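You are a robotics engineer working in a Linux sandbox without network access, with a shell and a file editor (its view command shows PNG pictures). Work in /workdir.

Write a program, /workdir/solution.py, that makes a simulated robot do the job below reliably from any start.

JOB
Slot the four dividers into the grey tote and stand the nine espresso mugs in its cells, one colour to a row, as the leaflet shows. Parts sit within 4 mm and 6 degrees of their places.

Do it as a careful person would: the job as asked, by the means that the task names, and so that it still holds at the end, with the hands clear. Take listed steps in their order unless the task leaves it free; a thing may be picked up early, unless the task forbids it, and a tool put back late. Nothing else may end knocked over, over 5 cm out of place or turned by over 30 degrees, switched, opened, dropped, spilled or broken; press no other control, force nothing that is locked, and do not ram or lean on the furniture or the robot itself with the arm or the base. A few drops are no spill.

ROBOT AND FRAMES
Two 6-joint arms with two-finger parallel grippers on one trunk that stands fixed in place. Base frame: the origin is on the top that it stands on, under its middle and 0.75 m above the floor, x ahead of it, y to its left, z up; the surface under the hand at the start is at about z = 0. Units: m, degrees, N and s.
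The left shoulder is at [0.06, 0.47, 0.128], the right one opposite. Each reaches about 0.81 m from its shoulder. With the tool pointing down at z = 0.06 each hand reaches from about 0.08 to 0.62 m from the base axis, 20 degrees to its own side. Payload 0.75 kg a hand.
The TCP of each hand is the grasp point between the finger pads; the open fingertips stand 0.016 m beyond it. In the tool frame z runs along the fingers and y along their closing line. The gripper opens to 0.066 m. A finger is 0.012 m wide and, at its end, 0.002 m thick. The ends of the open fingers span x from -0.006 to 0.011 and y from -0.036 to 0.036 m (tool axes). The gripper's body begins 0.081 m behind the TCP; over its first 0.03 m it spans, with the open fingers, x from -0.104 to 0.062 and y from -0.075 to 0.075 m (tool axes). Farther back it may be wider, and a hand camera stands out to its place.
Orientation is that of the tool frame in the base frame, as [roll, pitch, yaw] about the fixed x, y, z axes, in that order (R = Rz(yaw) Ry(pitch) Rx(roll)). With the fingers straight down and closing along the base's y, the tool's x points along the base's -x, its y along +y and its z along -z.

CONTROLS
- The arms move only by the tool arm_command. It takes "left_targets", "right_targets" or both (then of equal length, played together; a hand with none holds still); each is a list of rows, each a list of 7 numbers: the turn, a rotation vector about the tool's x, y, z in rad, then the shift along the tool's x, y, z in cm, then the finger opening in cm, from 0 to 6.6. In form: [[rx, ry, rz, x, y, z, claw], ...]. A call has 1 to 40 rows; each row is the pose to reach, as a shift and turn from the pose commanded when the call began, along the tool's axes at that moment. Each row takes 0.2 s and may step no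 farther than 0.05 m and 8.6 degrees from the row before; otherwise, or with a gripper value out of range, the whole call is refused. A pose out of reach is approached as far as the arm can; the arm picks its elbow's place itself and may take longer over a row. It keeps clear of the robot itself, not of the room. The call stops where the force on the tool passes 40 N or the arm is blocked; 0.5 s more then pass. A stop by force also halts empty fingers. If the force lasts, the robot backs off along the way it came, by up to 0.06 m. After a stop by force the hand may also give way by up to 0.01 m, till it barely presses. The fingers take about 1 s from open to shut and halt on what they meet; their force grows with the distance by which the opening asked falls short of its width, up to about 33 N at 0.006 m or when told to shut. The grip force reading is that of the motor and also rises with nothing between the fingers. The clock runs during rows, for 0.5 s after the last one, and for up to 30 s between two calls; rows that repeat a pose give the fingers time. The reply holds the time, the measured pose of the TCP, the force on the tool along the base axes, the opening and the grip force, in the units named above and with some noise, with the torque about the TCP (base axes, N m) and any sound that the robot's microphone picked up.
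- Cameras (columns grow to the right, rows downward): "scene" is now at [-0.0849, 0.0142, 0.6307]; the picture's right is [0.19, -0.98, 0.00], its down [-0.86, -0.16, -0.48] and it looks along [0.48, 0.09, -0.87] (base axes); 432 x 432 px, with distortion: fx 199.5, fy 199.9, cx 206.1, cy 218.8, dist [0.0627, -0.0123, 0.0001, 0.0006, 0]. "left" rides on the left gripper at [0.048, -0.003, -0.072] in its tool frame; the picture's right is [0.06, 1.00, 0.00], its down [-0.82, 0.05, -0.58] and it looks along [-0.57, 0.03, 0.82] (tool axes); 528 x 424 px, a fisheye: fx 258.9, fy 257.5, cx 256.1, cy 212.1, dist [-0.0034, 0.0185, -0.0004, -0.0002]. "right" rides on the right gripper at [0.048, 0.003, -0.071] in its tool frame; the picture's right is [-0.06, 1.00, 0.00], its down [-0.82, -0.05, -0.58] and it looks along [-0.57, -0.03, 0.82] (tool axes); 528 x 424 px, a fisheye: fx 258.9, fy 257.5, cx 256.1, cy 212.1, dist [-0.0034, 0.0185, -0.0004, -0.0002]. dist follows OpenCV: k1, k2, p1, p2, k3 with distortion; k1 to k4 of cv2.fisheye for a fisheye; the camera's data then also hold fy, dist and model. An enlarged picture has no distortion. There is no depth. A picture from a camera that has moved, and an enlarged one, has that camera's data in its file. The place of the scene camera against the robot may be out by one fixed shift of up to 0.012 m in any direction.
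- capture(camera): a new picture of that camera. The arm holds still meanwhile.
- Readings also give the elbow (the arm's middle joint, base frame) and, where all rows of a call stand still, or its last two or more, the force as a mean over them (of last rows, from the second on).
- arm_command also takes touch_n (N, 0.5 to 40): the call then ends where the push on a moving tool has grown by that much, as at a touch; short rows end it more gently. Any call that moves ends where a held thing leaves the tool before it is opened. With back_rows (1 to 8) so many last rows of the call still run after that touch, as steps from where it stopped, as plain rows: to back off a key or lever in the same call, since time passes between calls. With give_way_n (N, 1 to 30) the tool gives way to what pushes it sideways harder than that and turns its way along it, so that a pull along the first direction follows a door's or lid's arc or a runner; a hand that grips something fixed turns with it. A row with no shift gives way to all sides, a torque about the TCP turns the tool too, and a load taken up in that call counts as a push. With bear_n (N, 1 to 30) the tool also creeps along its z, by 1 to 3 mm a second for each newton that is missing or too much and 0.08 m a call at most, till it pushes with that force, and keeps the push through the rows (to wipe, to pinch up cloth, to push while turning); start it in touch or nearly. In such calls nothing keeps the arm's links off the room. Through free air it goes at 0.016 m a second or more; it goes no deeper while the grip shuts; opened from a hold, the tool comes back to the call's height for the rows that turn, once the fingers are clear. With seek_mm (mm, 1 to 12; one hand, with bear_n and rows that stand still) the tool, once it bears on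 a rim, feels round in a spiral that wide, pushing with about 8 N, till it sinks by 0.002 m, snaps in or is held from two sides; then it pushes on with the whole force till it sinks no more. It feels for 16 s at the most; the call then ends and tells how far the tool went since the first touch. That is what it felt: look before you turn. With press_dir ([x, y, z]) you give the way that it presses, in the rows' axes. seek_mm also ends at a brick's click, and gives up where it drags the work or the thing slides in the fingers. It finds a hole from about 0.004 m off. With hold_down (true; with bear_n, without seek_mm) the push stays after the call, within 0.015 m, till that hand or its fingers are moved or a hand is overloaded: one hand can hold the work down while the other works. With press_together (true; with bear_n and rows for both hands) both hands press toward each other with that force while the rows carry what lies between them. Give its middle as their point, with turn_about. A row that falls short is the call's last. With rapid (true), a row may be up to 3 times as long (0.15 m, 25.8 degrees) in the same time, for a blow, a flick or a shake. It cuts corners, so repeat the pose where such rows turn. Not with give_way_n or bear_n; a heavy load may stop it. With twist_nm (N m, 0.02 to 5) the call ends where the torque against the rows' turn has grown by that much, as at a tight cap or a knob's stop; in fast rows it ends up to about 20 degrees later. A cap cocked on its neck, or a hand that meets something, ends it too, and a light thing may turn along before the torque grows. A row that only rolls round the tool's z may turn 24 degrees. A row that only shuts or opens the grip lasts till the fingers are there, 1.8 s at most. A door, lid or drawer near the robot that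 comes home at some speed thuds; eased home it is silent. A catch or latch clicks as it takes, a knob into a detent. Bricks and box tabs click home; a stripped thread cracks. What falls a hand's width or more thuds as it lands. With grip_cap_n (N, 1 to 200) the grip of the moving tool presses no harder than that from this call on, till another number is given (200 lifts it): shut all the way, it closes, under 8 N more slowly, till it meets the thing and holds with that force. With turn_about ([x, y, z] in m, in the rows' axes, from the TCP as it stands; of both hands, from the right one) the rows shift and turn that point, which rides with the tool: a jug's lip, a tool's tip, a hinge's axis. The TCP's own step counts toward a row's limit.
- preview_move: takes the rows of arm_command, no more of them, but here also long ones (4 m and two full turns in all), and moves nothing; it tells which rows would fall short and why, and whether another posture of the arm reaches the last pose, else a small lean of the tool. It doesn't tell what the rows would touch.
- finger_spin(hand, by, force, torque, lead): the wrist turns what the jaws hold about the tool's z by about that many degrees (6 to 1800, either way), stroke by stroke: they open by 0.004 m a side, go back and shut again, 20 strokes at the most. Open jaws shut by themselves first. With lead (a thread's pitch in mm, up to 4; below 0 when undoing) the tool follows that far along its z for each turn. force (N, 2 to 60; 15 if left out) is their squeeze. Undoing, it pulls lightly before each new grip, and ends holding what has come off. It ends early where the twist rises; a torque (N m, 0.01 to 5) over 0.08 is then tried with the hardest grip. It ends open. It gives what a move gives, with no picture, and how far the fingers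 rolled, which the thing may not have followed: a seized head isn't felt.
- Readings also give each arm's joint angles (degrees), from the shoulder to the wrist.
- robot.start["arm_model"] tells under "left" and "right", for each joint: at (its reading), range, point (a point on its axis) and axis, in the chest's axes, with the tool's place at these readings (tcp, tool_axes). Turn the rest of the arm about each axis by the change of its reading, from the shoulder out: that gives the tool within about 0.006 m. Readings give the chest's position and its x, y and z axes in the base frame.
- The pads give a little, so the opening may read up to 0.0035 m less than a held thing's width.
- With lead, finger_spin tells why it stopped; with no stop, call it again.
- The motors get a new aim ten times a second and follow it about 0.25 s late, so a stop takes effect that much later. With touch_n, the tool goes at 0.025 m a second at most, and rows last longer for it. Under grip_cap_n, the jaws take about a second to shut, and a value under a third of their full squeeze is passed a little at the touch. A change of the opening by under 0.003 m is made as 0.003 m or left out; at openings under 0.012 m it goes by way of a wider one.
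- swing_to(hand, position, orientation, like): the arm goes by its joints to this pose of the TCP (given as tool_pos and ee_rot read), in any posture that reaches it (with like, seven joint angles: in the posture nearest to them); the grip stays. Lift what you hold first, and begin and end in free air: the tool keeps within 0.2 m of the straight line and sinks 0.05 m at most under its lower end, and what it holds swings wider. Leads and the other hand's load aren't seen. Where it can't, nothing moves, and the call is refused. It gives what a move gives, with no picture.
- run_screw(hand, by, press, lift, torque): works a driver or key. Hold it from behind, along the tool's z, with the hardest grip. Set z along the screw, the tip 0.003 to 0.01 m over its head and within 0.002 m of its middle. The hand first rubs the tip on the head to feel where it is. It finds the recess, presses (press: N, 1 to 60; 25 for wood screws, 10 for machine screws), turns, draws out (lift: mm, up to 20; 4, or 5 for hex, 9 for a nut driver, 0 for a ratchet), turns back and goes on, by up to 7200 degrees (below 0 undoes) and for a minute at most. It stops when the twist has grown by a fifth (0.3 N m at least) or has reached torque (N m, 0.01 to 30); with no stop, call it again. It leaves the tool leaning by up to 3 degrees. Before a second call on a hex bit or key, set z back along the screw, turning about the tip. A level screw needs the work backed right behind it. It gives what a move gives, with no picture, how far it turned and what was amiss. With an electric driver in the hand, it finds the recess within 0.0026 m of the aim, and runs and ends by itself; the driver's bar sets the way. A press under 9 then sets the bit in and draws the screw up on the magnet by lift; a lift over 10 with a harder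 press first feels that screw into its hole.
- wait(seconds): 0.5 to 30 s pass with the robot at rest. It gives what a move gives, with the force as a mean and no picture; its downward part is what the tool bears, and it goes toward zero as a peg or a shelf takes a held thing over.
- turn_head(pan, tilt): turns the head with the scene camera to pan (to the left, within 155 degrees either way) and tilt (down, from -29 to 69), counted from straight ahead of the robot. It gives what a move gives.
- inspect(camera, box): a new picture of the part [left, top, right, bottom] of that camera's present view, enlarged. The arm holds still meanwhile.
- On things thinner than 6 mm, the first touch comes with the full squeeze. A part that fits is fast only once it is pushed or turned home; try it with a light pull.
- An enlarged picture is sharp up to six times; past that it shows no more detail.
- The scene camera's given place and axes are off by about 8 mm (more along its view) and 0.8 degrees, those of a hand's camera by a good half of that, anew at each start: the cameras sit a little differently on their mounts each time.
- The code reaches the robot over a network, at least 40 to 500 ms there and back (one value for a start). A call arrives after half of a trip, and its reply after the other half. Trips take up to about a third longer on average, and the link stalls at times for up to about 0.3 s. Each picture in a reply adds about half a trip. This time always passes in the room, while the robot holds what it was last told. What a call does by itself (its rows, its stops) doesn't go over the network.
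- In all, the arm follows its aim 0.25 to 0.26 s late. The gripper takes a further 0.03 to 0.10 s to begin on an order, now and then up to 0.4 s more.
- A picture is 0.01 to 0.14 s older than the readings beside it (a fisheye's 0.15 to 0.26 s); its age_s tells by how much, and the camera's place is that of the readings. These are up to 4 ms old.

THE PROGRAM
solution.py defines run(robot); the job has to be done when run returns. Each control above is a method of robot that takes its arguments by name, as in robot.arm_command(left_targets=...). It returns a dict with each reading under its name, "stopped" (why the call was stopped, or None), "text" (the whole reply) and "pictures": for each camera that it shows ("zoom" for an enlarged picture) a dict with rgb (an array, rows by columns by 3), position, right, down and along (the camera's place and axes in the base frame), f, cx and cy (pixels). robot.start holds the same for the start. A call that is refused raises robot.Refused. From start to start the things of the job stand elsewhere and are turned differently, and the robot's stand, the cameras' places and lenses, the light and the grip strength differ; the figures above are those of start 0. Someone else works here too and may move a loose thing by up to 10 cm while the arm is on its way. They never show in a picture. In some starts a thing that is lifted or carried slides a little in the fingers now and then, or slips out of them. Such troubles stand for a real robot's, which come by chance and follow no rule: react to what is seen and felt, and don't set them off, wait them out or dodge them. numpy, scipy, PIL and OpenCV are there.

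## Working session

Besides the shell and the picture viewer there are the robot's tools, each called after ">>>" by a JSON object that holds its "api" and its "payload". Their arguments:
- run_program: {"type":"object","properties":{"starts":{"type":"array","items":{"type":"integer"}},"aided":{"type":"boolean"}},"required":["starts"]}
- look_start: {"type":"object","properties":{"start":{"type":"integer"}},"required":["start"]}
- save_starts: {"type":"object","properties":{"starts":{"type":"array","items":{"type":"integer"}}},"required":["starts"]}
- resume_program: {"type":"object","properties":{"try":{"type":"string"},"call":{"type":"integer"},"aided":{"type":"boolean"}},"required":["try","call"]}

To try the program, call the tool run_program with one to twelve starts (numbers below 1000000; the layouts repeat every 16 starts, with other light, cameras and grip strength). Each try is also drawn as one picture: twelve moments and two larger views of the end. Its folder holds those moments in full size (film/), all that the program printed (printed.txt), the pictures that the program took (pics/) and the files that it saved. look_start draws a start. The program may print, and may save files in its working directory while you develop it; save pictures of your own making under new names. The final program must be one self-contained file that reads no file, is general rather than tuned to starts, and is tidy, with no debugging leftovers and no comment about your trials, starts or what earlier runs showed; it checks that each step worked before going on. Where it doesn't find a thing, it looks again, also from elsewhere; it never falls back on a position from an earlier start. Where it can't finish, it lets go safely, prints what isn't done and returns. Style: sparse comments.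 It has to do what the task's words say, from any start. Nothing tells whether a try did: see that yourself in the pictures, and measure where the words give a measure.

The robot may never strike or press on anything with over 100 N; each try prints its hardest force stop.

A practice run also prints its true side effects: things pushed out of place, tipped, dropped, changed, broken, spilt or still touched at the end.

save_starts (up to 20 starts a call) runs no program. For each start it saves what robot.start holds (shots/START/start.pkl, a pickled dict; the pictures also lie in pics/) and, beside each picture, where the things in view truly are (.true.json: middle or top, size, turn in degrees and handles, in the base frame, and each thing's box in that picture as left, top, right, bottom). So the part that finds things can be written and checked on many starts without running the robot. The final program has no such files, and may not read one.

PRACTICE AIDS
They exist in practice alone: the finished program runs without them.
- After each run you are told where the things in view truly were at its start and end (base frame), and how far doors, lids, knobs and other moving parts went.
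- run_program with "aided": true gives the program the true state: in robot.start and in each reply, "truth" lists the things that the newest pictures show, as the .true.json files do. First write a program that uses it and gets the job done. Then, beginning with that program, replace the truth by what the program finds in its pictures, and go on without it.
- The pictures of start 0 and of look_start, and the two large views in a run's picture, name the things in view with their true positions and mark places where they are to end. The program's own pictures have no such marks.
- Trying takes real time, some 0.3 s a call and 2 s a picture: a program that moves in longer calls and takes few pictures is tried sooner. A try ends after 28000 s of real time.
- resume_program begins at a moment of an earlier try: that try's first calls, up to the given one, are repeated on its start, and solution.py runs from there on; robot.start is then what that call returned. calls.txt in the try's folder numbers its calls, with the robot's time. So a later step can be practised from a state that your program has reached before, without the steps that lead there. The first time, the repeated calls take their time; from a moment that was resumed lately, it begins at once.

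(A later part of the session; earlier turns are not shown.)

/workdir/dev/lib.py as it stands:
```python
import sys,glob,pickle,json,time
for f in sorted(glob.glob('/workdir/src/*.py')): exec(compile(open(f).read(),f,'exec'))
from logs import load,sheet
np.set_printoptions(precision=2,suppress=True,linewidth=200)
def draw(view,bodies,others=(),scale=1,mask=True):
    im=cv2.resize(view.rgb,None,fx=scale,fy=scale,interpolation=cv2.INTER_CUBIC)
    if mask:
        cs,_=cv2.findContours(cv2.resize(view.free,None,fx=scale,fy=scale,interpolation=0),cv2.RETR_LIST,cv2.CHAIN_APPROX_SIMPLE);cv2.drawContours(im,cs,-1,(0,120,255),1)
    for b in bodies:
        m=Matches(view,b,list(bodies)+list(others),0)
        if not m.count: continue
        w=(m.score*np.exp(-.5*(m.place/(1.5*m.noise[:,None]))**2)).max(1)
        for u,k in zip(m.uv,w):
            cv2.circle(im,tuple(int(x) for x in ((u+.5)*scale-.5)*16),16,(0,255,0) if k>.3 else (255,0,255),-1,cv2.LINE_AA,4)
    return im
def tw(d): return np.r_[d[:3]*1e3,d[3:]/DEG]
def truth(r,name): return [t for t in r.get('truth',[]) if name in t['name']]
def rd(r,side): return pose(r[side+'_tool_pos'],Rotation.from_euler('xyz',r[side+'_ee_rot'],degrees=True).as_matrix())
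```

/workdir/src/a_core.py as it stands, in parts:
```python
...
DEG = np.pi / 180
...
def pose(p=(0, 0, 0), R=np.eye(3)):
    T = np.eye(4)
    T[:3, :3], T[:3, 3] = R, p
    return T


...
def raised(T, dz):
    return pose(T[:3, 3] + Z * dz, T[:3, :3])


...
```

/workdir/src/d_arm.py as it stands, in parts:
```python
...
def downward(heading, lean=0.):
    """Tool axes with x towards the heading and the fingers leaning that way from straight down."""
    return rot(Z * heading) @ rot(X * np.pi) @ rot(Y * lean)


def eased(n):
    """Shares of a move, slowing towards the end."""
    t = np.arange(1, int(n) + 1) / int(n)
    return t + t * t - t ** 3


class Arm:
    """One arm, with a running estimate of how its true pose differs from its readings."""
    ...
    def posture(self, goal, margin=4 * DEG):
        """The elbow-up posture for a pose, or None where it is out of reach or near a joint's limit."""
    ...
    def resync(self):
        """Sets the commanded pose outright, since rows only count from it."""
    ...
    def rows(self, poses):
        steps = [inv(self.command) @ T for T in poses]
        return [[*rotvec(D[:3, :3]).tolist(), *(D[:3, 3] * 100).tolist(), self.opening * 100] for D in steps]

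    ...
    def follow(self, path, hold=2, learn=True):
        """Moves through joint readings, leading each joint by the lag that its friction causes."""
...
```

>>> {"api": "run_program", "payload": {"starts": [2000,2001,2002,2003,2004,2005,2006,2007,2008,2009,2010,2011], "aided": false}}

```text
start 2000: the program ran to its end; ended at 1117 s after 797 calls; force stops 0; side effects: none; picture: runs/032_start2000/film.png
truly, at the start (base frame, m): grey tote middle [0.346, -0.048, 0.028], turned -85.0 degrees; long divider middle [0.37, -0.241, 0.028], turned 0.0 degrees; short divider middle [0.37, -0.205, 0.028], turned 0.0 degrees; long divider middle [0.37, -0.313, 0.028], turned 0.0 degrees; short divider middle [0.37, -0.277, 0.028], turned 0.0 degrees; blue espresso mug middle [0.372, 0.253, 0.03], turned -52.0 degrees; blue espresso mug middle [0.076, 0.335, 0.03], turned -158.0 degrees; blue espresso mug middle [0.613, 0.379, 0.03], turned 33.0 degrees; yellow espresso mug middle [0.239, 0.289, 0.03], turned -169.0 degrees; yellow espresso mug middle [0.465, 0.3, 0.03], turned -53.0 degrees; yellow espresso mug middle [0.374, 0.165, 0.03], turned -37.0 degrees; red espresso mug middle [0.465, 0.164, 0.03], turned -42.0 degrees; red espresso mug middle [0.368, 0.361, 0.03], turned -33.0 degrees; red espresso mug middle [0.158, 0.111, 0.03], turned -6.0 degrees; red ink valve middle [0.477, -0.445, 0.046], turned to 0.0 degrees (shut 0.0, open 90.0); pink hose plug middle [0.406, -0.503, 0.006], turned 179.0 degrees
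truly, at the end (base frame, m): grey tote middle [0.347, -0.047, 0.028], turned -85.0 degrees; long divider middle [0.384, -0.044, 0.029], turned -85.0 degrees; short divider middle [0.344, -0.007, 0.029], turned 5.0 degrees; long divider middle [0.311, -0.05, 0.029], turned -85.0 degrees; short divider middle [0.351, -0.087, 0.029], turned 5.0 degrees; blue espresso mug middle [0.43, -0.124, 0.036], turned -46.0 degrees; blue espresso mug middle [0.417, 0.036, 0.036], turned -46.0 degrees; blue espresso mug middle [0.423, -0.043, 0.036], turned -45.0 degrees; yellow espresso mug middle [0.344, 0.03, 0.036], turned -46.0 degrees; yellow espresso mug middle [0.356, -0.129, 0.036], turned -46.0 degrees; yellow espresso mug middle [0.349, -0.05, 0.036], turned -46.0 degrees; red espresso mug middle [0.27, 0.025, 0.036], turned -46.0 degrees; red espresso mug middle [0.276, -0.055, 0.036], turned -46.0 degrees; red espresso mug middle [0.283, -0.135, 0.036], turned -45.0 degrees; address label middle [0.278, 0.675, 0.075], turned -90.0 degrees; label feeder middle [0.321, 0.675, 0.038], turned -90.0 degrees
truly, parts that move: red ink valve turns from 0 (shut) to 90 (open) degrees: 0 at the start, 0 to 0 on the way, 0 at the end
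the red part is not where it was
done

start 2001: the program ran to its end; ended at 834 s after 645 calls; force stops 0; side effects: none; picture: runs/032_start2001/film.png
truly, at the start (base frame, m): grey tote middle [0.381, -0.031, 0.028], turned -91.0 degrees; long divider middle [0.37, -0.241, 0.028], turned 0.0 degrees; short divider middle [0.37, -0.205, 0.028], turned 0.0 degrees; long divider middle [0.37, -0.313, 0.028], turned 0.0 degrees; short divider middle [0.37, -0.277, 0.028], turned 0.0 degrees; blue espresso mug middle [0.365, 0.254, 0.03], turned -82.0 degrees; blue espresso mug middle [0.17, -0.063, 0.03], turned -74.0 degrees; blue espresso mug middle [0.467, 0.307, 0.03], turned -103.0 degrees; yellow espresso mug middle [0.457, 0.462, 0.03], turned -179.0 degrees; yellow espresso mug middle [0.11, 0.167, 0.03], turned -115.0 degrees; yellow espresso mug middle [0.374, 0.165, 0.03], turned -37.0 degrees; red espresso mug middle [0.465, 0.165, 0.03], turned -42.0 degrees; red espresso mug middle [0.053, 0.279, 0.03], turned 160.0 degrees; red espresso mug middle [0.234, 0.366, 0.03], turned 73.0 degrees; tote leaflet middle [0.629, -0.01, 0.133], turned -89.0 degrees; red ink valve middle [0.477, -0.445, 0.046], turned to 0.0 degrees (shut 0.0, open 90.0)
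truly, at the end (base frame, m): grey tote middle [0.381, -0.032, 0.028], turned -91.0 degrees; long divider middle [0.418, -0.032, 0.029], turned -91.0 degrees; short divider middle [0.382, 0.008, 0.029], turned -1.0 degrees; long divider middle [0.344, -0.031, 0.029], turned -91.0 degrees; short divider middle [0.381, -0.071, 0.029], turned -1.0 degrees; blue espresso mug middle [0.458, -0.036, 0.036], turned -52.0 degrees; blue espresso mug middle [0.455, -0.116, 0.036], turned -52.0 degrees; blue espresso mug middle [0.459, 0.045, 0.036], turned -52.0 degrees; yellow espresso mug middle [0.385, 0.046, 0.036], turned -52.0 degrees; yellow espresso mug middle [0.383, -0.035, 0.036], turned -52.0 degrees; yellow espresso mug middle [0.381, -0.113, 0.036], turned -53.0 degrees; red espresso mug middle [0.307, -0.112, 0.036], turned -52.0 degrees; red espresso mug middle [0.31, 0.047, 0.036], turned -52.0 degrees; red espresso mug middle [0.309, -0.033, 0.036], turned -51.0 degrees; address label middle [0.278, 0.675, 0.075], turned -90.0 degrees; label feeder middle [0.321, 0.675, 0.038], turned -90.0 degrees
truly, parts that move: red ink valve turns from 0 (shut) to 90 (open) degrees: 0 at the start, 0 to 0 on the way, 0 at the end
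the yellow part is not where it was
done

start 2002: the program ran to its end; ended at 1229 s after 715 calls; force stops 0; side effects: none; picture: runs/032_start2002/film.png
truly, at the start (base frame, m): grey tote middle [0.384, -0.083, 0.028], turned -94.0 degrees; long divider middle [0.37, -0.291, 0.028], turned 0.0 degrees; short divider middle [0.37, -0.255, 0.028], turned 0.0 degrees; long divider middle [0.37, -0.363, 0.028], turned 0.0 degrees; short divider middle [0.37, -0.327, 0.028], turned 0.0 degrees; blue espresso mug middle [0.162, -0.033, 0.03], turned 163.0 degrees; blue espresso mug middle [0.138, 0.074, 0.03], turned -130.0 degrees; blue espresso mug middle [0.576, 0.338, 0.03], turned -69.0 degrees; yellow espresso mug middle [0.402, 0.399, 0.03], turned -106.0 degrees; yellow espresso mug middle [0.535, 0.203, 0.03], turned -11.0 degrees; yellow espresso mug middle [0.357, 0.123, 0.03], turned -64.0 degrees; red espresso mug middle [0.457, 0.106, 0.03], turned -178.0 degrees; red espresso mug middle [0.389, 0.238, 0.03], turned -121.0 degrees; red espresso mug middle [0.255, 0.26, 0.03], turned 83.0 degrees; tote leaflet middle [0.634, -0.07, 0.133], turned -90.0 degrees; red ink valve middle [0.477, -0.495, 0.046], turned to 0.0 degrees (shut 0.0, open 90.0)
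truly, at the end (base frame, m): grey tote middle [0.384, -0.083, 0.028], turned -94.0 degrees; long divider middle [0.421, -0.086, 0.029], turned -94.0 degrees; short divider middle [0.387, -0.043, 0.029], turned -4.0 degrees; long divider middle [0.347, -0.081, 0.029], turned -94.0 degrees; short divider middle [0.382, -0.123, 0.029], turned -4.0 degrees; blue espresso mug middle [0.455, -0.171, 0.036], turned -55.0 degrees; blue espresso mug middle [0.459, -0.091, 0.036], turned -55.0 degrees; blue espresso mug middle [0.466, -0.01, 0.036], turned -53.0 degrees; yellow espresso mug middle [0.386, -0.086, 0.036], turned -54.0 degrees; yellow espresso mug middle [0.381, -0.166, 0.036], turned -55.0 degrees; yellow espresso mug middle [0.391, -0.005, 0.036], turned -54.0 degrees; red espresso mug middle [0.318, -0.001, 0.036], turned -55.0 degrees; red espresso mug middle [0.306, -0.16, 0.036], turned -54.0 degrees; red espresso mug middle [0.312, -0.08, 0.036], turned -54.0 degrees; address label middle [0.278, 0.625, 0.075], turned -90.0 degrees; label feeder middle [0.321, 0.625, 0.038], turned -90.0 degrees
truly, parts that move: red ink valve turns from 0 (shut) to 90 (open) degrees: 0 at the start, 0 to 0 on the way, 0 at the end
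the blue part is not where it was
left arm: stopped in row 6 (left hand): the held thing left the tool; the commanded pose is now the measured one
done

start 2003: the program ran to its end; ended at 1099 s after 714 calls; force stops 0; side effects: none; picture: runs/032_start2003/film.png
truly, at the start (base frame, m): grey tote middle [0.373, -0.033, 0.028], turned -95.0 degrees; long divider middle [0.37, -0.241, 0.028], turned 0.0 degrees; short divider middle [0.37, -0.205, 0.028], turned 0.0 degrees; long divider middle [0.37, -0.313, 0.028], turned 0.0 degrees; short divider middle [0.37, -0.277, 0.028], turned 0.0 degrees; blue espresso mug middle [0.402, 0.302, 0.03], turned -36.0 degrees; blue espresso mug middle [0.246, 0.16, 0.03], turned -42.0 degrees; blue espresso mug middle [0.376, 0.483, 0.03], turned 179.0 degrees; yellow espresso mug middle [0.468, 0.411, 0.03], turned -172.0 degrees; yellow espresso mug middle [0.581, 0.272, 0.03], turned 81.0 degrees; yellow espresso mug middle [0.373, 0.159, 0.03], turned -31.0 degrees; red espresso mug middle [0.466, 0.187, 0.03], turned -39.0 degrees; red espresso mug middle [0.286, 0.396, 0.03], turned 24.0 degrees; red espresso mug middle [0.249, 0.29, 0.03], turned -64.0 degrees; tote leaflet middle [0.634, -0.02, 0.133], turned -90.0 degrees
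truly, at the end (base frame, m): grey tote middle [0.374, -0.033, 0.028], turned -95.0 degrees; long divider middle [0.41, -0.036, 0.029], turned -95.0 degrees; short divider middle [0.376, 0.006, 0.029], turned -5.0 degrees; long divider middle [0.336, -0.03, 0.029], turned -95.0 degrees; short divider middle [0.37, -0.073, 0.029], turned -5.0 degrees; blue espresso mug middle [0.455, 0.037, 0.036], turned -55.0 degrees; blue espresso mug middle [0.443, -0.122, 0.036], turned -56.0 degrees; blue espresso mug middle [0.449, -0.043, 0.036], turned -56.0 degrees; yellow espresso mug middle [0.375, -0.036, 0.036], turned -56.0 degrees; yellow espresso mug middle [0.382, 0.043, 0.036], turned -55.0 degrees; yellow espresso mug middle [0.369, -0.116, 0.036], turned -55.0 degrees; red espresso mug middle [0.295, -0.11, 0.036], turned -55.0 degrees; red espresso mug middle [0.302, -0.03, 0.036], turned -55.0 degrees; red espresso mug middle [0.308, 0.05, 0.036], turned -55.0 degrees; address label middle [0.278, 0.675, 0.075], turned -90.0 degrees; label feeder middle [0.321, 0.675, 0.038], turned -90.0 degrees
truly, parts that move: red ink valve turns from 0 (shut) to 90 (open) degrees: 0 at the start, 0 to 0 on the way, 0 at the end
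right arm: stopped in row 7 (right hand): the held thing left the tool; the commanded pose is now the measured one
the blue part is not where it was
done

start 2004: the program ran to its end; ended at 957 s after 742 calls; force stops 0; side effects: none; picture: runs/032_start2004/film.png
truly, at the start (base frame, m): grey tote middle [0.352, -0.074, 0.028], turned -88.0 degrees; long divider middle [0.32, -0.291, 0.028], turned 0.0 degrees; short divider middle [0.32, -0.255, 0.028], turned 0.0 degrees; long divider middle [0.32, -0.363, 0.028], turned 0.0 degrees; short divider middle [0.32, -0.327, 0.028], turned 0.0 degrees; blue espresso mug middle [0.353, 0.313, 0.03], turned 31.0 degrees; blue espresso mug middle [0.137, -0.087, 0.03], turned -96.0 degrees; blue espresso mug middle [0.537, 0.324, 0.03], turned 42.0 degrees; yellow espresso mug middle [0.055, 0.119, 0.03], turned -122.0 degrees; yellow espresso mug middle [0.454, 0.207, 0.03], turned -44.0 degrees; yellow espresso mug middle [0.318, 0.117, 0.03], turned -30.0 degrees; red espresso mug middle [0.421, 0.114, 0.03], turned -38.0 degrees; red espresso mug middle [0.114, 0.254, 0.03], turned -109.0 degrees; red espresso mug middle [0.235, 0.29, 0.03], turned 166.0 degrees; tote leaflet middle [0.584, -0.07, 0.133], turned -90.0 degrees; red ink valve middle [0.427, -0.495, 0.046], turned to 0.0 degrees (shut 0.0, open 90.0)
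truly, at the end (base frame, m): grey tote middle [0.353, -0.075, 0.028], turned -88.0 degrees; long divider middle [0.39, -0.074, 0.029], turned -88.0 degrees; short divider middle [0.352, -0.035, 0.029], turned 2.0 degrees; long divider middle [0.316, -0.076, 0.029], turned -88.0 degrees; short divider middle [0.354, -0.115, 0.029], turned 2.0 degrees; blue espresso mug middle [0.429, -0.076, 0.036], turned -49.0 degrees; blue espresso mug middle [0.431, -0.155, 0.036], turned -49.0 degrees; blue espresso mug middle [0.426, 0.006, 0.036], turned -49.0 degrees; yellow espresso mug middle [0.352, 0.002, 0.036], turned -49.0 degrees; yellow espresso mug middle [0.355, -0.077, 0.036], turned -49.0 degrees; yellow espresso mug middle [0.357, -0.157, 0.036], turned -49.0 degrees; red espresso mug middle [0.282, -0.079, 0.036], turned -49.0 degrees; red espresso mug middle [0.283, -0.159, 0.036], turned -49.0 degrees; red espresso mug middle [0.279, 0.001, 0.036], turned -49.0 degrees; address label middle [0.228, 0.625, 0.075], turned -90.0 degrees; label feeder middle [0.271, 0.625, 0.038], turned -90.0 degrees
truly, parts that move: red ink valve turns from 0 (shut) to 90 (open) degrees: 0 at the start, 0 to 0 on the way, 0 at the end
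the yellow part is not where it was
done

start 2005: the program ran to its end; ended at 1156 s after 853 calls; force stops 0; side effects: none; picture: runs/032_start2005/film.png
truly, at the start (base frame, m): grey tote middle [0.379, -0.038, 0.028], turned 11.0 degrees; long divider middle [0.37, -0.241, 0.028], turned 0.0 degrees; short divider middle [0.37, -0.205, 0.028], turned 0.0 degrees; long divider middle [0.37, -0.313, 0.028], turned 0.0 degrees; short divider middle [0.37, -0.277, 0.028], turned 0.0 degrees; blue espresso mug middle [0.13, 0.269, 0.03], turned 138.0 degrees; blue espresso mug middle [0.1, 0.084, 0.03], turned 137.0 degrees; blue espresso mug middle [0.551, 0.436, 0.03], turned -43.0 degrees; yellow espresso mug middle [0.253, 0.453, 0.03], turned 105.0 degrees; yellow espresso mug middle [0.549, 0.286, 0.03], turned 13.0 degrees; yellow espresso mug middle [0.322, 0.174, 0.03], turned -44.0 degrees; red espresso mug middle [0.436, 0.209, 0.03], turned -29.0 degrees; red espresso mug middle [0.432, 0.337, 0.03], turned 16.0 degrees; red espresso mug middle [0.28, 0.337, 0.03], turned 95.0 degrees; tote leaflet middle [0.634, -0.02, 0.133], turned -90.0 degrees
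truly, at the end (base frame, m): grey tote middle [0.377, -0.04, 0.028], turned 11.0 degrees; long divider middle [0.37, -0.003, 0.029], turned 11.0 degrees; short divider middle [0.337, -0.047, 0.029], turned 101.0 degrees; long divider middle [0.384, -0.076, 0.029], turned 11.0 degrees; short divider middle [0.416, -0.032, 0.029], turned 101.0 degrees; blue espresso mug middle [0.365, 0.036, 0.036], turned 50.0 degrees; blue espresso mug middle [0.444, 0.051, 0.036], turned 50.0 degrees; blue espresso mug middle [0.287, 0.02, 0.036], turned 50.0 degrees; yellow espresso mug middle [0.459, -0.022, 0.036], turned 50.0 degrees; yellow espresso mug middle [0.3, -0.053, 0.036], turned 50.0 degrees; yellow espresso mug middle [0.38, -0.037, 0.036], turned 49.0 degrees; red espresso mug middle [0.393, -0.11, 0.036], turned 51.0 degrees; red espresso mug middle [0.314, -0.125, 0.036], turned 50.0 degrees; red espresso mug middle [0.471, -0.095, 0.036], turned 51.0 degrees; address label middle [0.278, 0.675, 0.075], turned -90.0 degrees; label feeder middle [0.321, 0.675, 0.038], turned -90.0 degrees
truly, parts that move: red ink valve turns from 0 (shut) to 90 (open) degrees: 0 at the start, 0 to 0 on the way, 0 at the end
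left arm: stopped in row 5 (left hand): the held thing left the tool; the commanded pose is now the measured one
right arm: stopped in row 6 (right hand): the held thing left the tool; the commanded pose is now the measured one
done

start 2006: the program ran to its end; ended at 1098 s after 767 calls; force stops 0; side effects: none; picture: runs/032_start2006/film.png
truly, at the start (base frame, m): grey tote middle [0.326, 0.028, 0.028], turned -88.0 degrees; long divider middle [0.32, -0.191, 0.028], turned 0.0 degrees; short divider middle [0.32, -0.155, 0.028], turned 0.0 degrees; long divider middle [0.32, -0.263, 0.028], turned 0.0 degrees; short divider middle [0.32, -0.227, 0.028], turned 0.0 degrees; blue espresso mug middle [0.322, 0.303, 0.03], turned -52.0 degrees; blue espresso mug middle [0.1, 0.277, 0.03], turned 112.0 degrees; blue espresso mug middle [0.514, 0.316, 0.03], turned 78.0 degrees; yellow espresso mug middle [0.187, 0.388, 0.03], turned -150.0 degrees; yellow espresso mug middle [0.215, 0.499, 0.03], turned 40.0 degrees; yellow espresso mug middle [0.324, 0.215, 0.03], turned -37.0 degrees; red espresso mug middle [0.415, 0.214, 0.03], turned -42.0 degrees; red espresso mug middle [0.423, 0.339, 0.03], turned 3.0 degrees; red espresso mug middle [0.075, 0.101, 0.03], turned 144.0 degrees; tote leaflet middle [0.584, 0.03, 0.133], turned -90.0 degrees; address label middle [0.228, 0.725, 0.075], turned -90.0 degrees
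truly, at the end (base frame, m): grey tote middle [0.326, 0.026, 0.028], turned -87.0 degrees; long divider middle [0.363, 0.028, 0.029], turned -87.0 degrees; short divider middle [0.324, 0.066, 0.029], turned 3.0 degrees; long divider middle [0.289, 0.024, 0.029], turned -87.0 degrees; short divider middle [0.329, -0.013, 0.029], turned 3.0 degrees; blue espresso mug middle [0.407, -0.053, 0.036], turned -48.0 degrees; blue espresso mug middle [0.402, 0.027, 0.036], turned -48.0 degrees; blue espresso mug middle [0.398, 0.107, 0.036], turned -48.0 degrees; yellow espresso mug middle [0.329, 0.024, 0.036], turned -48.0 degrees; yellow espresso mug middle [0.325, 0.104, 0.036], turned -48.0 degrees; yellow espresso mug middle [0.333, -0.056, 0.036], turned -48.0 degrees; red espresso mug middle [0.259, -0.06, 0.036], turned -47.0 degrees; red espresso mug middle [0.251, 0.1, 0.036], turned -48.0 degrees; red espresso mug middle [0.255, 0.02, 0.036], turned -48.0 degrees; address label middle [0.228, 0.725, 0.075], turned -90.0 degrees; blue hose plug middle [0.276, -0.453, 0.006], turned 179.0 degrees
truly, parts that move: red ink valve turns from 0 (shut) to 90 (open) degrees: 0 at the start, 0 to 0 on the way, 0 at the end
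left arm: stopped in row 6 (left hand): the held thing left the tool; the commanded pose is now the measured one
the yellow part is not where it was
left arm: fell short
left arm: fell short
done

start 2007: the program ran to its end; ended at 961 s after 689 calls; force stops 0; side effects: none; picture: runs/032_start2007/film.png
truly, at the start (base frame, m): grey tote middle [0.383, -0.038, 0.028], turned -99.0 degrees; long divider middle [0.37, -0.241, 0.028], turned 0.0 degrees; short divider middle [0.37, -0.205, 0.028], turned 0.0 degrees; long divider middle [0.37, -0.313, 0.028], turned 0.0 degrees; short divider middle [0.37, -0.277, 0.028], turned 0.0 degrees; blue espresso mug middle [0.363, 0.174, 0.03], turned -58.0 degrees; blue espresso mug middle [0.195, 0.352, 0.03], turned 177.0 degrees; blue espresso mug middle [0.631, 0.321, 0.03], turned 113.0 degrees; yellow espresso mug middle [0.273, 0.439, 0.03], turned 84.0 degrees; yellow espresso mug middle [0.417, 0.294, 0.03], turned 88.0 degrees; yellow espresso mug middle [0.13, 0.074, 0.03], turned 85.0 degrees; red espresso mug middle [0.468, 0.178, 0.03], turned -8.0 degrees; red espresso mug middle [0.403, 0.469, 0.03], turned 44.0 degrees; red espresso mug middle [0.245, 0.24, 0.03], turned 179.0 degrees; tote leaflet middle [0.628, -0.012, 0.133], turned -90.0 degrees
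truly, at the end (base frame, m): grey tote middle [0.384, -0.038, 0.028], turned -99.0 degrees; long divider middle [0.42, -0.043, 0.029], turned -99.0 degrees; short divider middle [0.39, 0.001, 0.029], turned -9.0 degrees; long divider middle [0.348, -0.032, 0.029], turned -99.0 degrees; short divider middle [0.378, -0.077, 0.029], turned -9.0 degrees; blue espresso mug middle [0.447, -0.131, 0.036], turned -60.0 degrees; blue espresso mug middle [0.459, -0.052, 0.036], turned -59.0 degrees; blue espresso mug middle [0.471, 0.026, 0.036], turned -59.0 degrees; yellow espresso mug middle [0.397, 0.039, 0.036], turned -59.0 degrees; yellow espresso mug middle [0.386, -0.041, 0.036], turned -59.0 degrees; yellow espresso mug middle [0.374, -0.12, 0.036], turned -60.0 degrees; red espresso mug middle [0.301, -0.109, 0.036], turned -59.0 degrees; red espresso mug middle [0.325, 0.05, 0.036], turned -59.0 degrees; red espresso mug middle [0.313, -0.029, 0.036], turned -59.0 degrees; address label middle [0.278, 0.675, 0.075], turned -90.0 degrees; label feeder middle [0.321, 0.675, 0.038], turned -90.0 degrees
truly, parts that move: red ink valve turns from 0 (shut) to 90 (open) degrees: 0 at the start, 0 to 0 on the way, 0 at the end
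done

start 2008: the program ran to its end; ended at 881 s after 598 calls; force stops 0; side effects: none; picture: runs/032_start2008/film.png
truly, at the start (base frame, m): grey tote middle [0.391, -0.041, 0.028], turned -95.0 degrees; long divider middle [0.37, -0.241, 0.028], turned 0.0 degrees; short divider middle [0.37, -0.205, 0.028], turned 0.0 degrees; long divider middle [0.37, -0.313, 0.028], turned 0.0 degrees; short divider middle [0.37, -0.277, 0.028], turned 0.0 degrees; blue espresso mug middle [0.372, 0.253, 0.03], turned -52.0 degrees; blue espresso mug middle [0.149, -0.045, 0.03], turned -140.0 degrees; blue espresso mug middle [0.612, 0.29, 0.03], turned -51.0 degrees; yellow espresso mug middle [0.208, 0.357, 0.03], turned 25.0 degrees; yellow espresso mug middle [0.499, 0.28, 0.03], turned -46.0 degrees; yellow espresso mug middle [0.107, 0.078, 0.03], turned 72.0 degrees; red espresso mug middle [0.433, 0.153, 0.03], turned -36.0 degrees; red espresso mug middle [0.367, 0.433, 0.03], turned 35.0 degrees; red espresso mug middle [0.206, 0.215, 0.03], turned -22.0 degrees; tote leaflet middle [0.628, -0.005, 0.133], turned -90.0 degrees; red ink valve middle [0.477, -0.445, 0.046], turned to 0.0 degrees (shut 0.0, open 90.0)
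truly, at the end (base frame, m): grey tote middle [0.391, -0.041, 0.028], turned -95.0 degrees; long divider middle [0.428, -0.044, 0.029], turned -95.0 degrees; short divider middle [0.394, -0.001, 0.029], turned -5.0 degrees; long divider middle [0.354, -0.037, 0.029], turned -95.0 degrees; short divider middle [0.388, -0.08, 0.029], turned -5.0 degrees; blue espresso mug middle [0.473, 0.031, 0.036], turned -56.0 degrees; blue espresso mug middle [0.459, -0.129, 0.036], turned -56.0 degrees; blue espresso mug middle [0.468, -0.049, 0.036], turned -55.0 degrees; yellow espresso mug middle [0.401, 0.037, 0.036], turned -55.0 degrees; yellow espresso mug middle [0.393, -0.043, 0.036], turned -55.0 degrees; yellow espresso mug middle [0.386, -0.123, 0.036], turned -55.0 degrees; red espresso mug middle [0.313, -0.117, 0.036], turned -56.0 degrees; red espresso mug middle [0.325, 0.042, 0.036], turned -55.0 degrees; red espresso mug middle [0.319, -0.036, 0.036], turned -55.0 degrees; address label middle [0.278, 0.675, 0.075], turned -90.0 degrees; grey hose plug middle [0.286, -0.503, 0.006], turned 179.0 degrees
truly, parts that move: red ink valve turns from 0 (shut) to 90 (open) degrees: 0 at the start, 0 to 0 on the way, 0 at the end
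done

start 2009: the program ran to its end; ended at 1124 s after 739 calls; force stops 0; side effects: none; picture: runs/032_start2009/film.png
truly, at the start (base frame, m): grey tote middle [0.339, -0.075, 0.028], turned -93.0 degrees; long divider middle [0.32, -0.291, 0.028], turned 0.0 degrees; short divider middle [0.32, -0.255, 0.028], turned 0.0 degrees; long divider middle [0.32, -0.363, 0.028], turned 0.0 degrees; short divider middle [0.32, -0.327, 0.028], turned 0.0 degrees; blue espresso mug middle [0.277, 0.264, 0.03], turned 24.0 degrees; blue espresso mug middle [0.11, -0.059, 0.03], turned -106.0 degrees; blue espresso mug middle [0.548, 0.309, 0.03], turned -42.0 degrees; yellow espresso mug middle [0.076, 0.312, 0.03], turned -104.0 degrees; yellow espresso mug middle [0.418, 0.248, 0.03], turned -87.0 degrees; yellow espresso mug middle [0.279, 0.141, 0.03], turned -34.0 degrees; red espresso mug middle [0.41, 0.141, 0.03], turned -11.0 degrees; red espresso mug middle [0.371, 0.41, 0.03], turned -133.0 degrees; red espresso mug middle [0.104, 0.124, 0.03], turned -168.0 degrees; tote leaflet middle [0.577, -0.125, 0.133], turned -91.0 degrees; red ink valve middle [0.427, -0.495, 0.046], turned to 0.0 degrees (shut 0.0, open 90.0)
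truly, at the end (base frame, m): grey tote middle [0.34, -0.075, 0.028], turned -92.0 degrees; long divider middle [0.377, -0.077, 0.029], turned -92.0 degrees; short divider middle [0.342, -0.035, 0.029], turned -2.0 degrees; long divider middle [0.303, -0.073, 0.029], turned -92.0 degrees; short divider middle [0.339, -0.115, 0.029], turned -2.0 degrees; blue espresso mug middle [0.416, -0.08, 0.036], turned -53.0 degrees; blue espresso mug middle [0.413, -0.162, 0.036], turned -53.0 degrees; blue espresso mug middle [0.419, -0.001, 0.036], turned -53.0 degrees; yellow espresso mug middle [0.345, 0.002, 0.036], turned -53.0 degrees; yellow espresso mug middle [0.338, -0.158, 0.036], turned -53.0 degrees; yellow espresso mug middle [0.343, -0.078, 0.036], turned -53.0 degrees; red espresso mug middle [0.265, -0.155, 0.036], turned -53.0 degrees; red espresso mug middle [0.272, 0.005, 0.036], turned -54.0 degrees; red espresso mug middle [0.268, -0.075, 0.036], turned -53.0 degrees; address label middle [0.228, 0.625, 0.075], turned -90.0 degrees; label feeder middle [0.271, 0.625, 0.038], turned -90.0 degrees
truly, parts that move: red ink valve turns from 0 (shut) to 90 (open) degrees: 0 at the start, 0 to 0 on the way, 0 at the end
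the yellow part is not where it was
done

start 2010: the program ran to its end; ended at 1065 s after 776 calls; force stops 0; side effects: none; picture: runs/032_start2010/film.png
truly, at the start (base frame, m): grey tote middle [0.342, -0.096, 0.028], turned -82.0 degrees; long divider middle [0.32, -0.291, 0.028], turned 0.0 degrees; short divider middle [0.32, -0.255, 0.028], turned 0.0 degrees; long divider middle [0.32, -0.363, 0.028], turned 0.0 degrees; short divider middle [0.32, -0.327, 0.028], turned 0.0 degrees; blue espresso mug middle [0.35, 0.23, 0.03], turned -42.0 degrees; blue espresso mug middle [0.253, 0.11, 0.03], turned -38.0 degrees; blue espresso mug middle [0.486, 0.346, 0.03], turned 149.0 degrees; yellow espresso mug middle [0.21, 0.333, 0.03], turned 24.0 degrees; yellow espresso mug middle [0.547, 0.231, 0.03], turned 151.0 degrees; yellow espresso mug middle [0.106, -0.012, 0.03], turned -69.0 degrees; red espresso mug middle [0.409, 0.114, 0.03], turned -52.0 degrees; red espresso mug middle [0.327, 0.397, 0.03], turned -38.0 degrees; red espresso mug middle [0.13, 0.149, 0.03], turned -44.0 degrees; tote leaflet middle [0.584, -0.07, 0.133], turned -90.0 degrees; red ink valve middle [0.427, -0.495, 0.046], turned to 0.0 degrees (shut 0.0, open 90.0)
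truly, at the end (base frame, m): grey tote middle [0.343, -0.096, 0.028], turned -82.0 degrees; long divider middle [0.38, -0.09, 0.029], turned -82.0 degrees; short divider middle [0.338, -0.056, 0.029], turned 8.0 degrees; long divider middle [0.307, -0.101, 0.029], turned -82.0 degrees; short divider middle [0.349, -0.135, 0.029], turned 8.0 degrees; blue espresso mug middle [0.43, -0.167, 0.036], turned -43.0 degrees; blue espresso mug middle [0.42, -0.087, 0.036], turned -42.0 degrees; blue espresso mug middle [0.409, -0.009, 0.036], turned -43.0 degrees; yellow espresso mug middle [0.357, -0.177, 0.036], turned -43.0 degrees; yellow espresso mug middle [0.336, -0.019, 0.036], turned -43.0 degrees; yellow espresso mug middle [0.345, -0.098, 0.036], turned -43.0 degrees; red espresso mug middle [0.273, -0.108, 0.036], turned -43.0 degrees; red espresso mug middle [0.261, -0.029, 0.036], turned -43.0 degrees; red espresso mug middle [0.284, -0.188, 0.036], turned -43.0 degrees; address label middle [0.228, 0.625, 0.075], turned -90.0 degrees; label feeder middle [0.271, 0.625, 0.038], turned -90.0 degrees
truly, parts that move: red ink valve turns from 0 (shut) to 90 (open) degrees: 0 at the start, 0 to 0 on the way, 0 at the end
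done

start 2011: the program ran to its end; ended at 960 s after 742 calls; force stops 0; side effects: none; picture: runs/032_start2011/film.png
truly, at the start (base frame, m): grey tote middle [0.345, -0.042, 0.028], turned -92.0 degrees; long divider middle [0.37, -0.241, 0.028], turned 0.0 degrees; short divider middle [0.37, -0.205, 0.028], turned 0.0 degrees; long divider middle [0.37, -0.313, 0.028], turned 0.0 degrees; short divider middle [0.37, -0.277, 0.028], turned 0.0 degrees; blue espresso mug middle [0.111, 0.318, 0.03], turned -79.0 degrees; blue espresso mug middle [0.328, 0.14, 0.03], turned 163.0 degrees; blue espresso mug middle [0.53, 0.412, 0.03], turned 144.0 degrees; yellow espresso mug middle [0.259, 0.391, 0.03], turned 86.0 degrees; yellow espresso mug middle [0.499, 0.299, 0.03], turned 128.0 degrees; yellow espresso mug middle [0.069, 0.133, 0.03], turned 142.0 degrees; red espresso mug middle [0.455, 0.178, 0.03], turned -50.0 degrees; red espresso mug middle [0.387, 0.37, 0.03], turned -66.0 degrees; red espresso mug middle [0.202, 0.153, 0.03], turned -12.0 degrees; tote leaflet middle [0.632, -0.003, 0.133], turned -91.0 degrees; red ink valve middle [0.477, -0.445, 0.046], turned to 0.0 degrees (shut 0.0, open 90.0)
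truly, at the end (base frame, m): grey tote middle [0.346, -0.042, 0.028], turned -92.0 degrees; long divider middle [0.383, -0.044, 0.029], turned -92.0 degrees; short divider middle [0.347, -0.002, 0.029], turned -2.0 degrees; long divider middle [0.309, -0.041, 0.029], turned -92.0 degrees; short divider middle [0.345, -0.083, 0.029], turned -2.0 degrees; blue espresso mug middle [0.424, 0.033, 0.036], turned -52.0 degrees; blue espresso mug middle [0.419, -0.128, 0.036], turned -53.0 degrees; blue espresso mug middle [0.423, -0.048, 0.036], turned -53.0 degrees; yellow espresso mug middle [0.348, -0.045, 0.036], turned -52.0 degrees; yellow espresso mug middle [0.35, 0.035, 0.036], turned -53.0 degrees; yellow espresso mug middle [0.346, -0.125, 0.036], turned -53.0 degrees; red espresso mug middle [0.277, 0.038, 0.036], turned -52.0 degrees; red espresso mug middle [0.274, -0.042, 0.036], turned -53.0 degrees; red espresso mug middle [0.272, -0.122, 0.036], turned -52.0 degrees; address label middle [0.278, 0.675, 0.075], turned -90.0 degrees; label feeder middle [0.321, 0.675, 0.038], turned -90.0 degrees
truly, parts that move: red ink valve turns from 0 (shut) to 90 (open) degrees: 0 at the start, 0 to 0 on the way, 0 at the end
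left arm: stopped in row 6 (left hand): the held thing left the tool; the commanded pose is now the measured one
done
```

```bash
cd /workdir/dev && python3 judge.py - \
"t 347 -47 -85; l 384 -44 -85; s 344 -7 5; l 311 -50 -85; s 351 -87 5; b 430 -124 -46; b 417 36 -46; b 423 -43 -45; y 344 30 -46; y 356 -129 -46; y 349 -50 -46; r 270 25 -46; r 276 -55 -46; r 283 -135 -45" \
"t 381 -32 -91; l 418 -32 -91; s 382 8 -1; l 344 -31 -91; s 381 -71 -1; b 458 -36 -52; b 455 -116 -52; b 459 45 -52; y 385 46 -52; y 383 -35 -52; y 381 -113 -53; r 307 -112 -52; r 310 47 -52; r 309 -33 -51" \
"t 384 -83 -94; l 421 -86 -94; s 387 -43 -4; l 347 -81 -94; s 382 -123 -4; b 455 -171 -55; b 459 -91 -55; b 466 -10 -53; y 386 -86 -54; y 381 -166 -55; y 391 -5 -54; r 318 -1 -55; r 306 -160 -54; r 312 -80 -54" \
"t 374 -33 -95; l 410 -36 -95; s 376 6 -5; l 336 -30 -95; s 370 -73 -5; b 455 37 -55; b 443 -122 -56; b 449 -43 -56; y 375 -36 -56; y 382 43 -55; y 369 -116 -55; r 295 -110 -55; r 302 -30 -55; r 308 50 -55" \
"t 353 -75 -88; l 390 -74 -88; s 352 -35 2; l 316 -76 -88; s 354 -115 2; b 429 -76 -49; b 431 -155 -49; b 426 6 -49; y 352 2 -49; y 355 -77 -49; y 357 -157 -49; r 282 -79 -49; r 283 -159 -49; r 279 1 -49" \
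"t 377 -40 11; l 370 -3 11; s 337 -47 101; l 384 -76 11; s 416 -32 101; b 365 36 50; b 444 51 50; b 287 20 50; y 459 -22 50; y 300 -53 50; y 380 -37 49; r 393 -110 51; r 314 -125 50; r 471 -95 51" \
"t 326 26 -87; l 363 28 -87; s 324 66 3; l 289 24 -87; s 329 -13 3; b 407 -53 -48; b 402 27 -48; b 398 107 -48; y 329 24 -48; y 325 104 -48; y 333 -56 -48; r 259 -60 -47; r 251 100 -48; r 255 20 -48" \
"t 384 -38 -99; l 420 -43 -99; s 390 1 -9; l 348 -32 -99; s 378 -77 -9; b 447 -131 -60; b 459 -52 -59; b 471 26 -59; y 397 39 -59; y 386 -41 -59; y 374 -120 -60; r 301 -109 -59; r 325 50 -59; r 313 -29 -59" \
"t 391 -41 -95; l 428 -44 -95; s 394 -1 -5; l 354 -37 -95; s 388 -80 -5; b 473 31 -56; b 459 -129 -56; b 468 -49 -55; y 401 37 -55; y 393 -43 -55; y 386 -123 -55; r 313 -117 -56; r 325 42 -55; r 319 -36 -55" \
"t 340 -75 -92; l 377 -77 -92; s 342 -35 -2; l 303 -73 -92; s 339 -115 -2; b 416 -80 -53; b 413 -162 -53; b 419 -1 -53; y 345 2 -53; y 338 -158 -53; y 343 -78 -53; r 265 -155 -53; r 272 5 -54; r 268 -75 -53" \
"t 343 -96 -82; l 380 -90 -82; s 338 -56 8; l 307 -101 -82; s 349 -135 8; b 430 -167 -43; b 420 -87 -42; b 409 -9 -43; y 357 -177 -43; y 336 -19 -43; y 345 -98 -43; r 273 -108 -43; r 261 -29 -43; r 284 -188 -43" \
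"t 346 -42 -92; l 383 -44 -92; s 347 -2 -2; l 309 -41 -92; s 345 -83 -2; b 424 33 -52; b 419 -128 -53; b 423 -48 -53; y 348 -45 -52; y 350 35 -53; y 346 -125 -53; r 277 38 -52; r 274 -42 -53; r 272 -122 -52"; grep -n "fell short\|short by" ../runs/032_start2006/calls.txt | head -3 | cut -c1-250; ls ../runs/032_start2006 ../runs/032_start2006/pics | head -14
```

```text
13 parts in 13 places, worst 1.7 mm 0.5 deg
13 parts in 13 places, worst 2.0 mm 1.5 deg
13 parts in 13 places, worst 1.4 mm 1.5 deg
13 parts in 13 places, worst 1.8 mm 0.5 deg
13 parts in 13 places, worst 1.7 mm 0.5 deg
13 parts in 13 places, worst 1.2 mm 1.5 deg
13 parts in 13 places, worst 1.3 mm 0.5 deg
13 parts in 13 places, worst 1.7 mm 0.5 deg
13 parts in 13 places, worst 1.9 mm 0.5 deg
13 parts in 13 places, worst 1.7 mm 1.5 deg
13 parts in 13 places, worst 1.5 mm 0.5 deg
13 parts in 13 places, worst 1.1 mm 0.5 deg
../runs/032_start2006:
calls.txt
film
film.png
pics
printed.txt
solution.py

../runs/032_start2006/pics:
000_left.json
000_left.png
000_right.json
000_right.png
000_scene.json
```

View /workdir/runs/032_start2006/film.png

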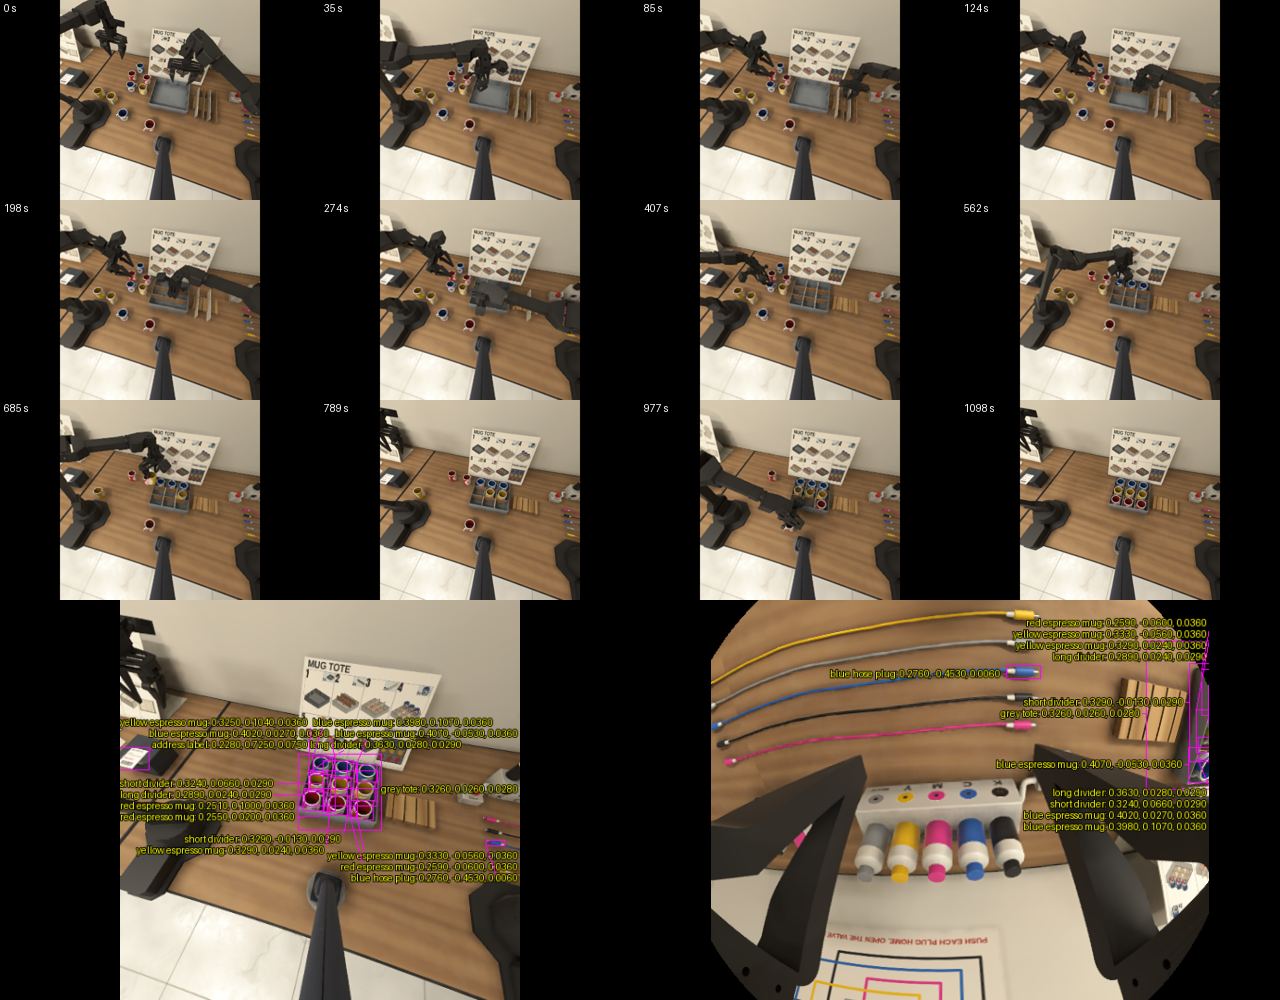

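```bash
cd /workdir && cat dev/build.sh && cat > dev/probezone.py <<'EOF'


def run(robot):
    import pickle
    arm = Arm(robot, 'left')
    arm.resync()
    out, rng = [], np.random.default_rng(1)

    def blocked(T):
        r = robot.preview_move(left_targets=arm.rows([raised(T, .12), T]))['text']
        return 'body' in r, r

    shown = 0
    for phi in (15, -15, -45, -75, -100, 45):
        d = np.array([np.cos(phi * DEG), np.sin(phi * DEG), 0])
        top = pose(arm.shoulder * [1, 1, 0] + d * .25 + Z * .22, downward(np.pi + phi * DEG))
        q = arm.posture(top)
        arm.follow([arm.q + (q - arm.q) * t for t in eased(16)], learn=False)
        for _ in range(34):
            h, lean, z = rng.uniform(-150, 150), rng.choice([0, 12, -12, 22, -22, 31, -31]), rng.uniform(.055, .085)
            at = lambda r: pose(arm.shoulder * [1, 1, 0] + d * r + Z * z, downward(np.pi + (phi + h) * DEG, lean * DEG))
            if arm.posture(at(.2), DEG) is None:
                continue
            lo, hi = .09, .22
            for _ in range(6):
                mid = (lo + hi) / 2
                b, text = blocked(at(mid))
                out.append((at(mid), b, text))
                if shown < 3 and b:
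                    shown += 1
                    print(text[:300])
                lo, hi = (mid, hi) if b else (lo, mid)
    pickle.dump((out, arm.shoulder), open('zone.pkl', 'wb'))
    print(len(out))
EOF
dev/build.sh probezone
```

```text
#!/bin/bash
# build.sh            -> final program; build.sh f1 f2 -> with dev files appended
cd /workdir; python3 - <<'PY'
import glob
open('solution.py','w').write('\n\n\n'.join(open(f).read().strip('\n') for f in sorted(glob.glob('src/*.py')))+'\n')
PY
for f in "$@"; do cat dev/$f.py >> solution.py; done
python3 -m py_compile solution.py && wc -l solution.py
1947 solution.py
```

>>> {"api": "run_program", "payload": {"starts": [0], "aided": true}}

```text
start 0: the program ran to its end; ended at 371 s after 1237 calls; force stops 0; side effects: none; picture: runs/033_start0/film.png
truly, at the start (base frame, m): grey tote middle [0.346, -0.048, 0.028], turned -85.0 degrees; long divider middle [0.37, -0.241, 0.028], turned 0.0 degrees; short divider middle [0.37, -0.205, 0.028], turned 0.0 degrees; long divider middle [0.37, -0.313, 0.028], turned 0.0 degrees; short divider middle [0.37, -0.277, 0.028], turned 0.0 degrees; blue espresso mug middle [0.372, 0.253, 0.03], turned -52.0 degrees; blue espresso mug middle [0.076, 0.335, 0.03], turned -158.0 degrees; blue espresso mug middle [0.613, 0.379, 0.03], turned 33.0 degrees; yellow espresso mug middle [0.239, 0.289, 0.03], turned -169.0 degrees; yellow espresso mug middle [0.465, 0.3, 0.03], turned -53.0 degrees; yellow espresso mug middle [0.374, 0.165, 0.03], turned -37.0 degrees; red espresso mug middle [0.465, 0.164, 0.03], turned -42.0 degrees; red espresso mug middle [0.368, 0.361, 0.03], turned -33.0 degrees; red espresso mug middle [0.158, 0.111, 0.03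], turned -6.0 degrees; red ink valve middle [0.477, -0.445, 0.046], turned to 0.0 degrees (shut 0.0, open 90.0); pink hose plug middle [0.406, -0.503, 0.006], turned 179.0 degrees
truly, at the end (base frame, m): grey tote middle [0.346, -0.048, 0.028], turned -85.0 degrees; long divider middle [0.37, -0.241, 0.028], turned 0.0 degrees; short divider middle [0.37, -0.205, 0.028], turned 0.0 degrees; long divider middle [0.37, -0.313, 0.028], turned 0.0 degrees; short divider middle [0.37, -0.277, 0.028], turned 0.0 degrees; blue espresso mug middle [0.372, 0.253, 0.03], turned -52.0 degrees; blue espresso mug middle [0.076, 0.335, 0.03], turned -158.0 degrees; blue espresso mug middle [0.613, 0.379, 0.03], turned 33.0 degrees; yellow espresso mug middle [0.239, 0.289, 0.03], turned -169.0 degrees; yellow espresso mug middle [0.465, 0.3, 0.03], turned -53.0 degrees; yellow espresso mug middle [0.374, 0.165, 0.03], turned -37.0 degrees; red espresso mug middle [0.465, 0.164, 0.03], turned -42.0 degrees; red espresso mug middle [0.368, 0.361, 0.03], turned -33.0 degrees; red espresso mug middle [0.158, 0.111, 0.03], turned -6.0 degrees; address label middle [0.278, 0.675, 0.075], turned -90.0 degrees; label feeder middle [0.321, 0.675, 0.038], turned -90.0 degrees
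truly, parts that move: red ink valve turns from 0 (shut) to 90 (open) degrees: 0 at the start, 0 to 0 on the way, 0 at the end
left hand would fall short: row 2 (row 2: the arm would meet the robot's body; short by 0.042 m and 0.0 degrees; no clear posture reaches the last pose from here)
left hand would fall short: row 2 (row 2: the arm would meet the robot's body; short by 0.037 m and 0.0 degrees; no clear posture reaches the last pose from here; it does with the tool turned by [5.0, 13.0, -5.0] degrees about the base axes)
left hand would fall short: row 2 (row 2: the arm would meet the robot's body; short by 0.036 m and 0.0 degrees; another posture of the arm reaches the last pose)
1224
```

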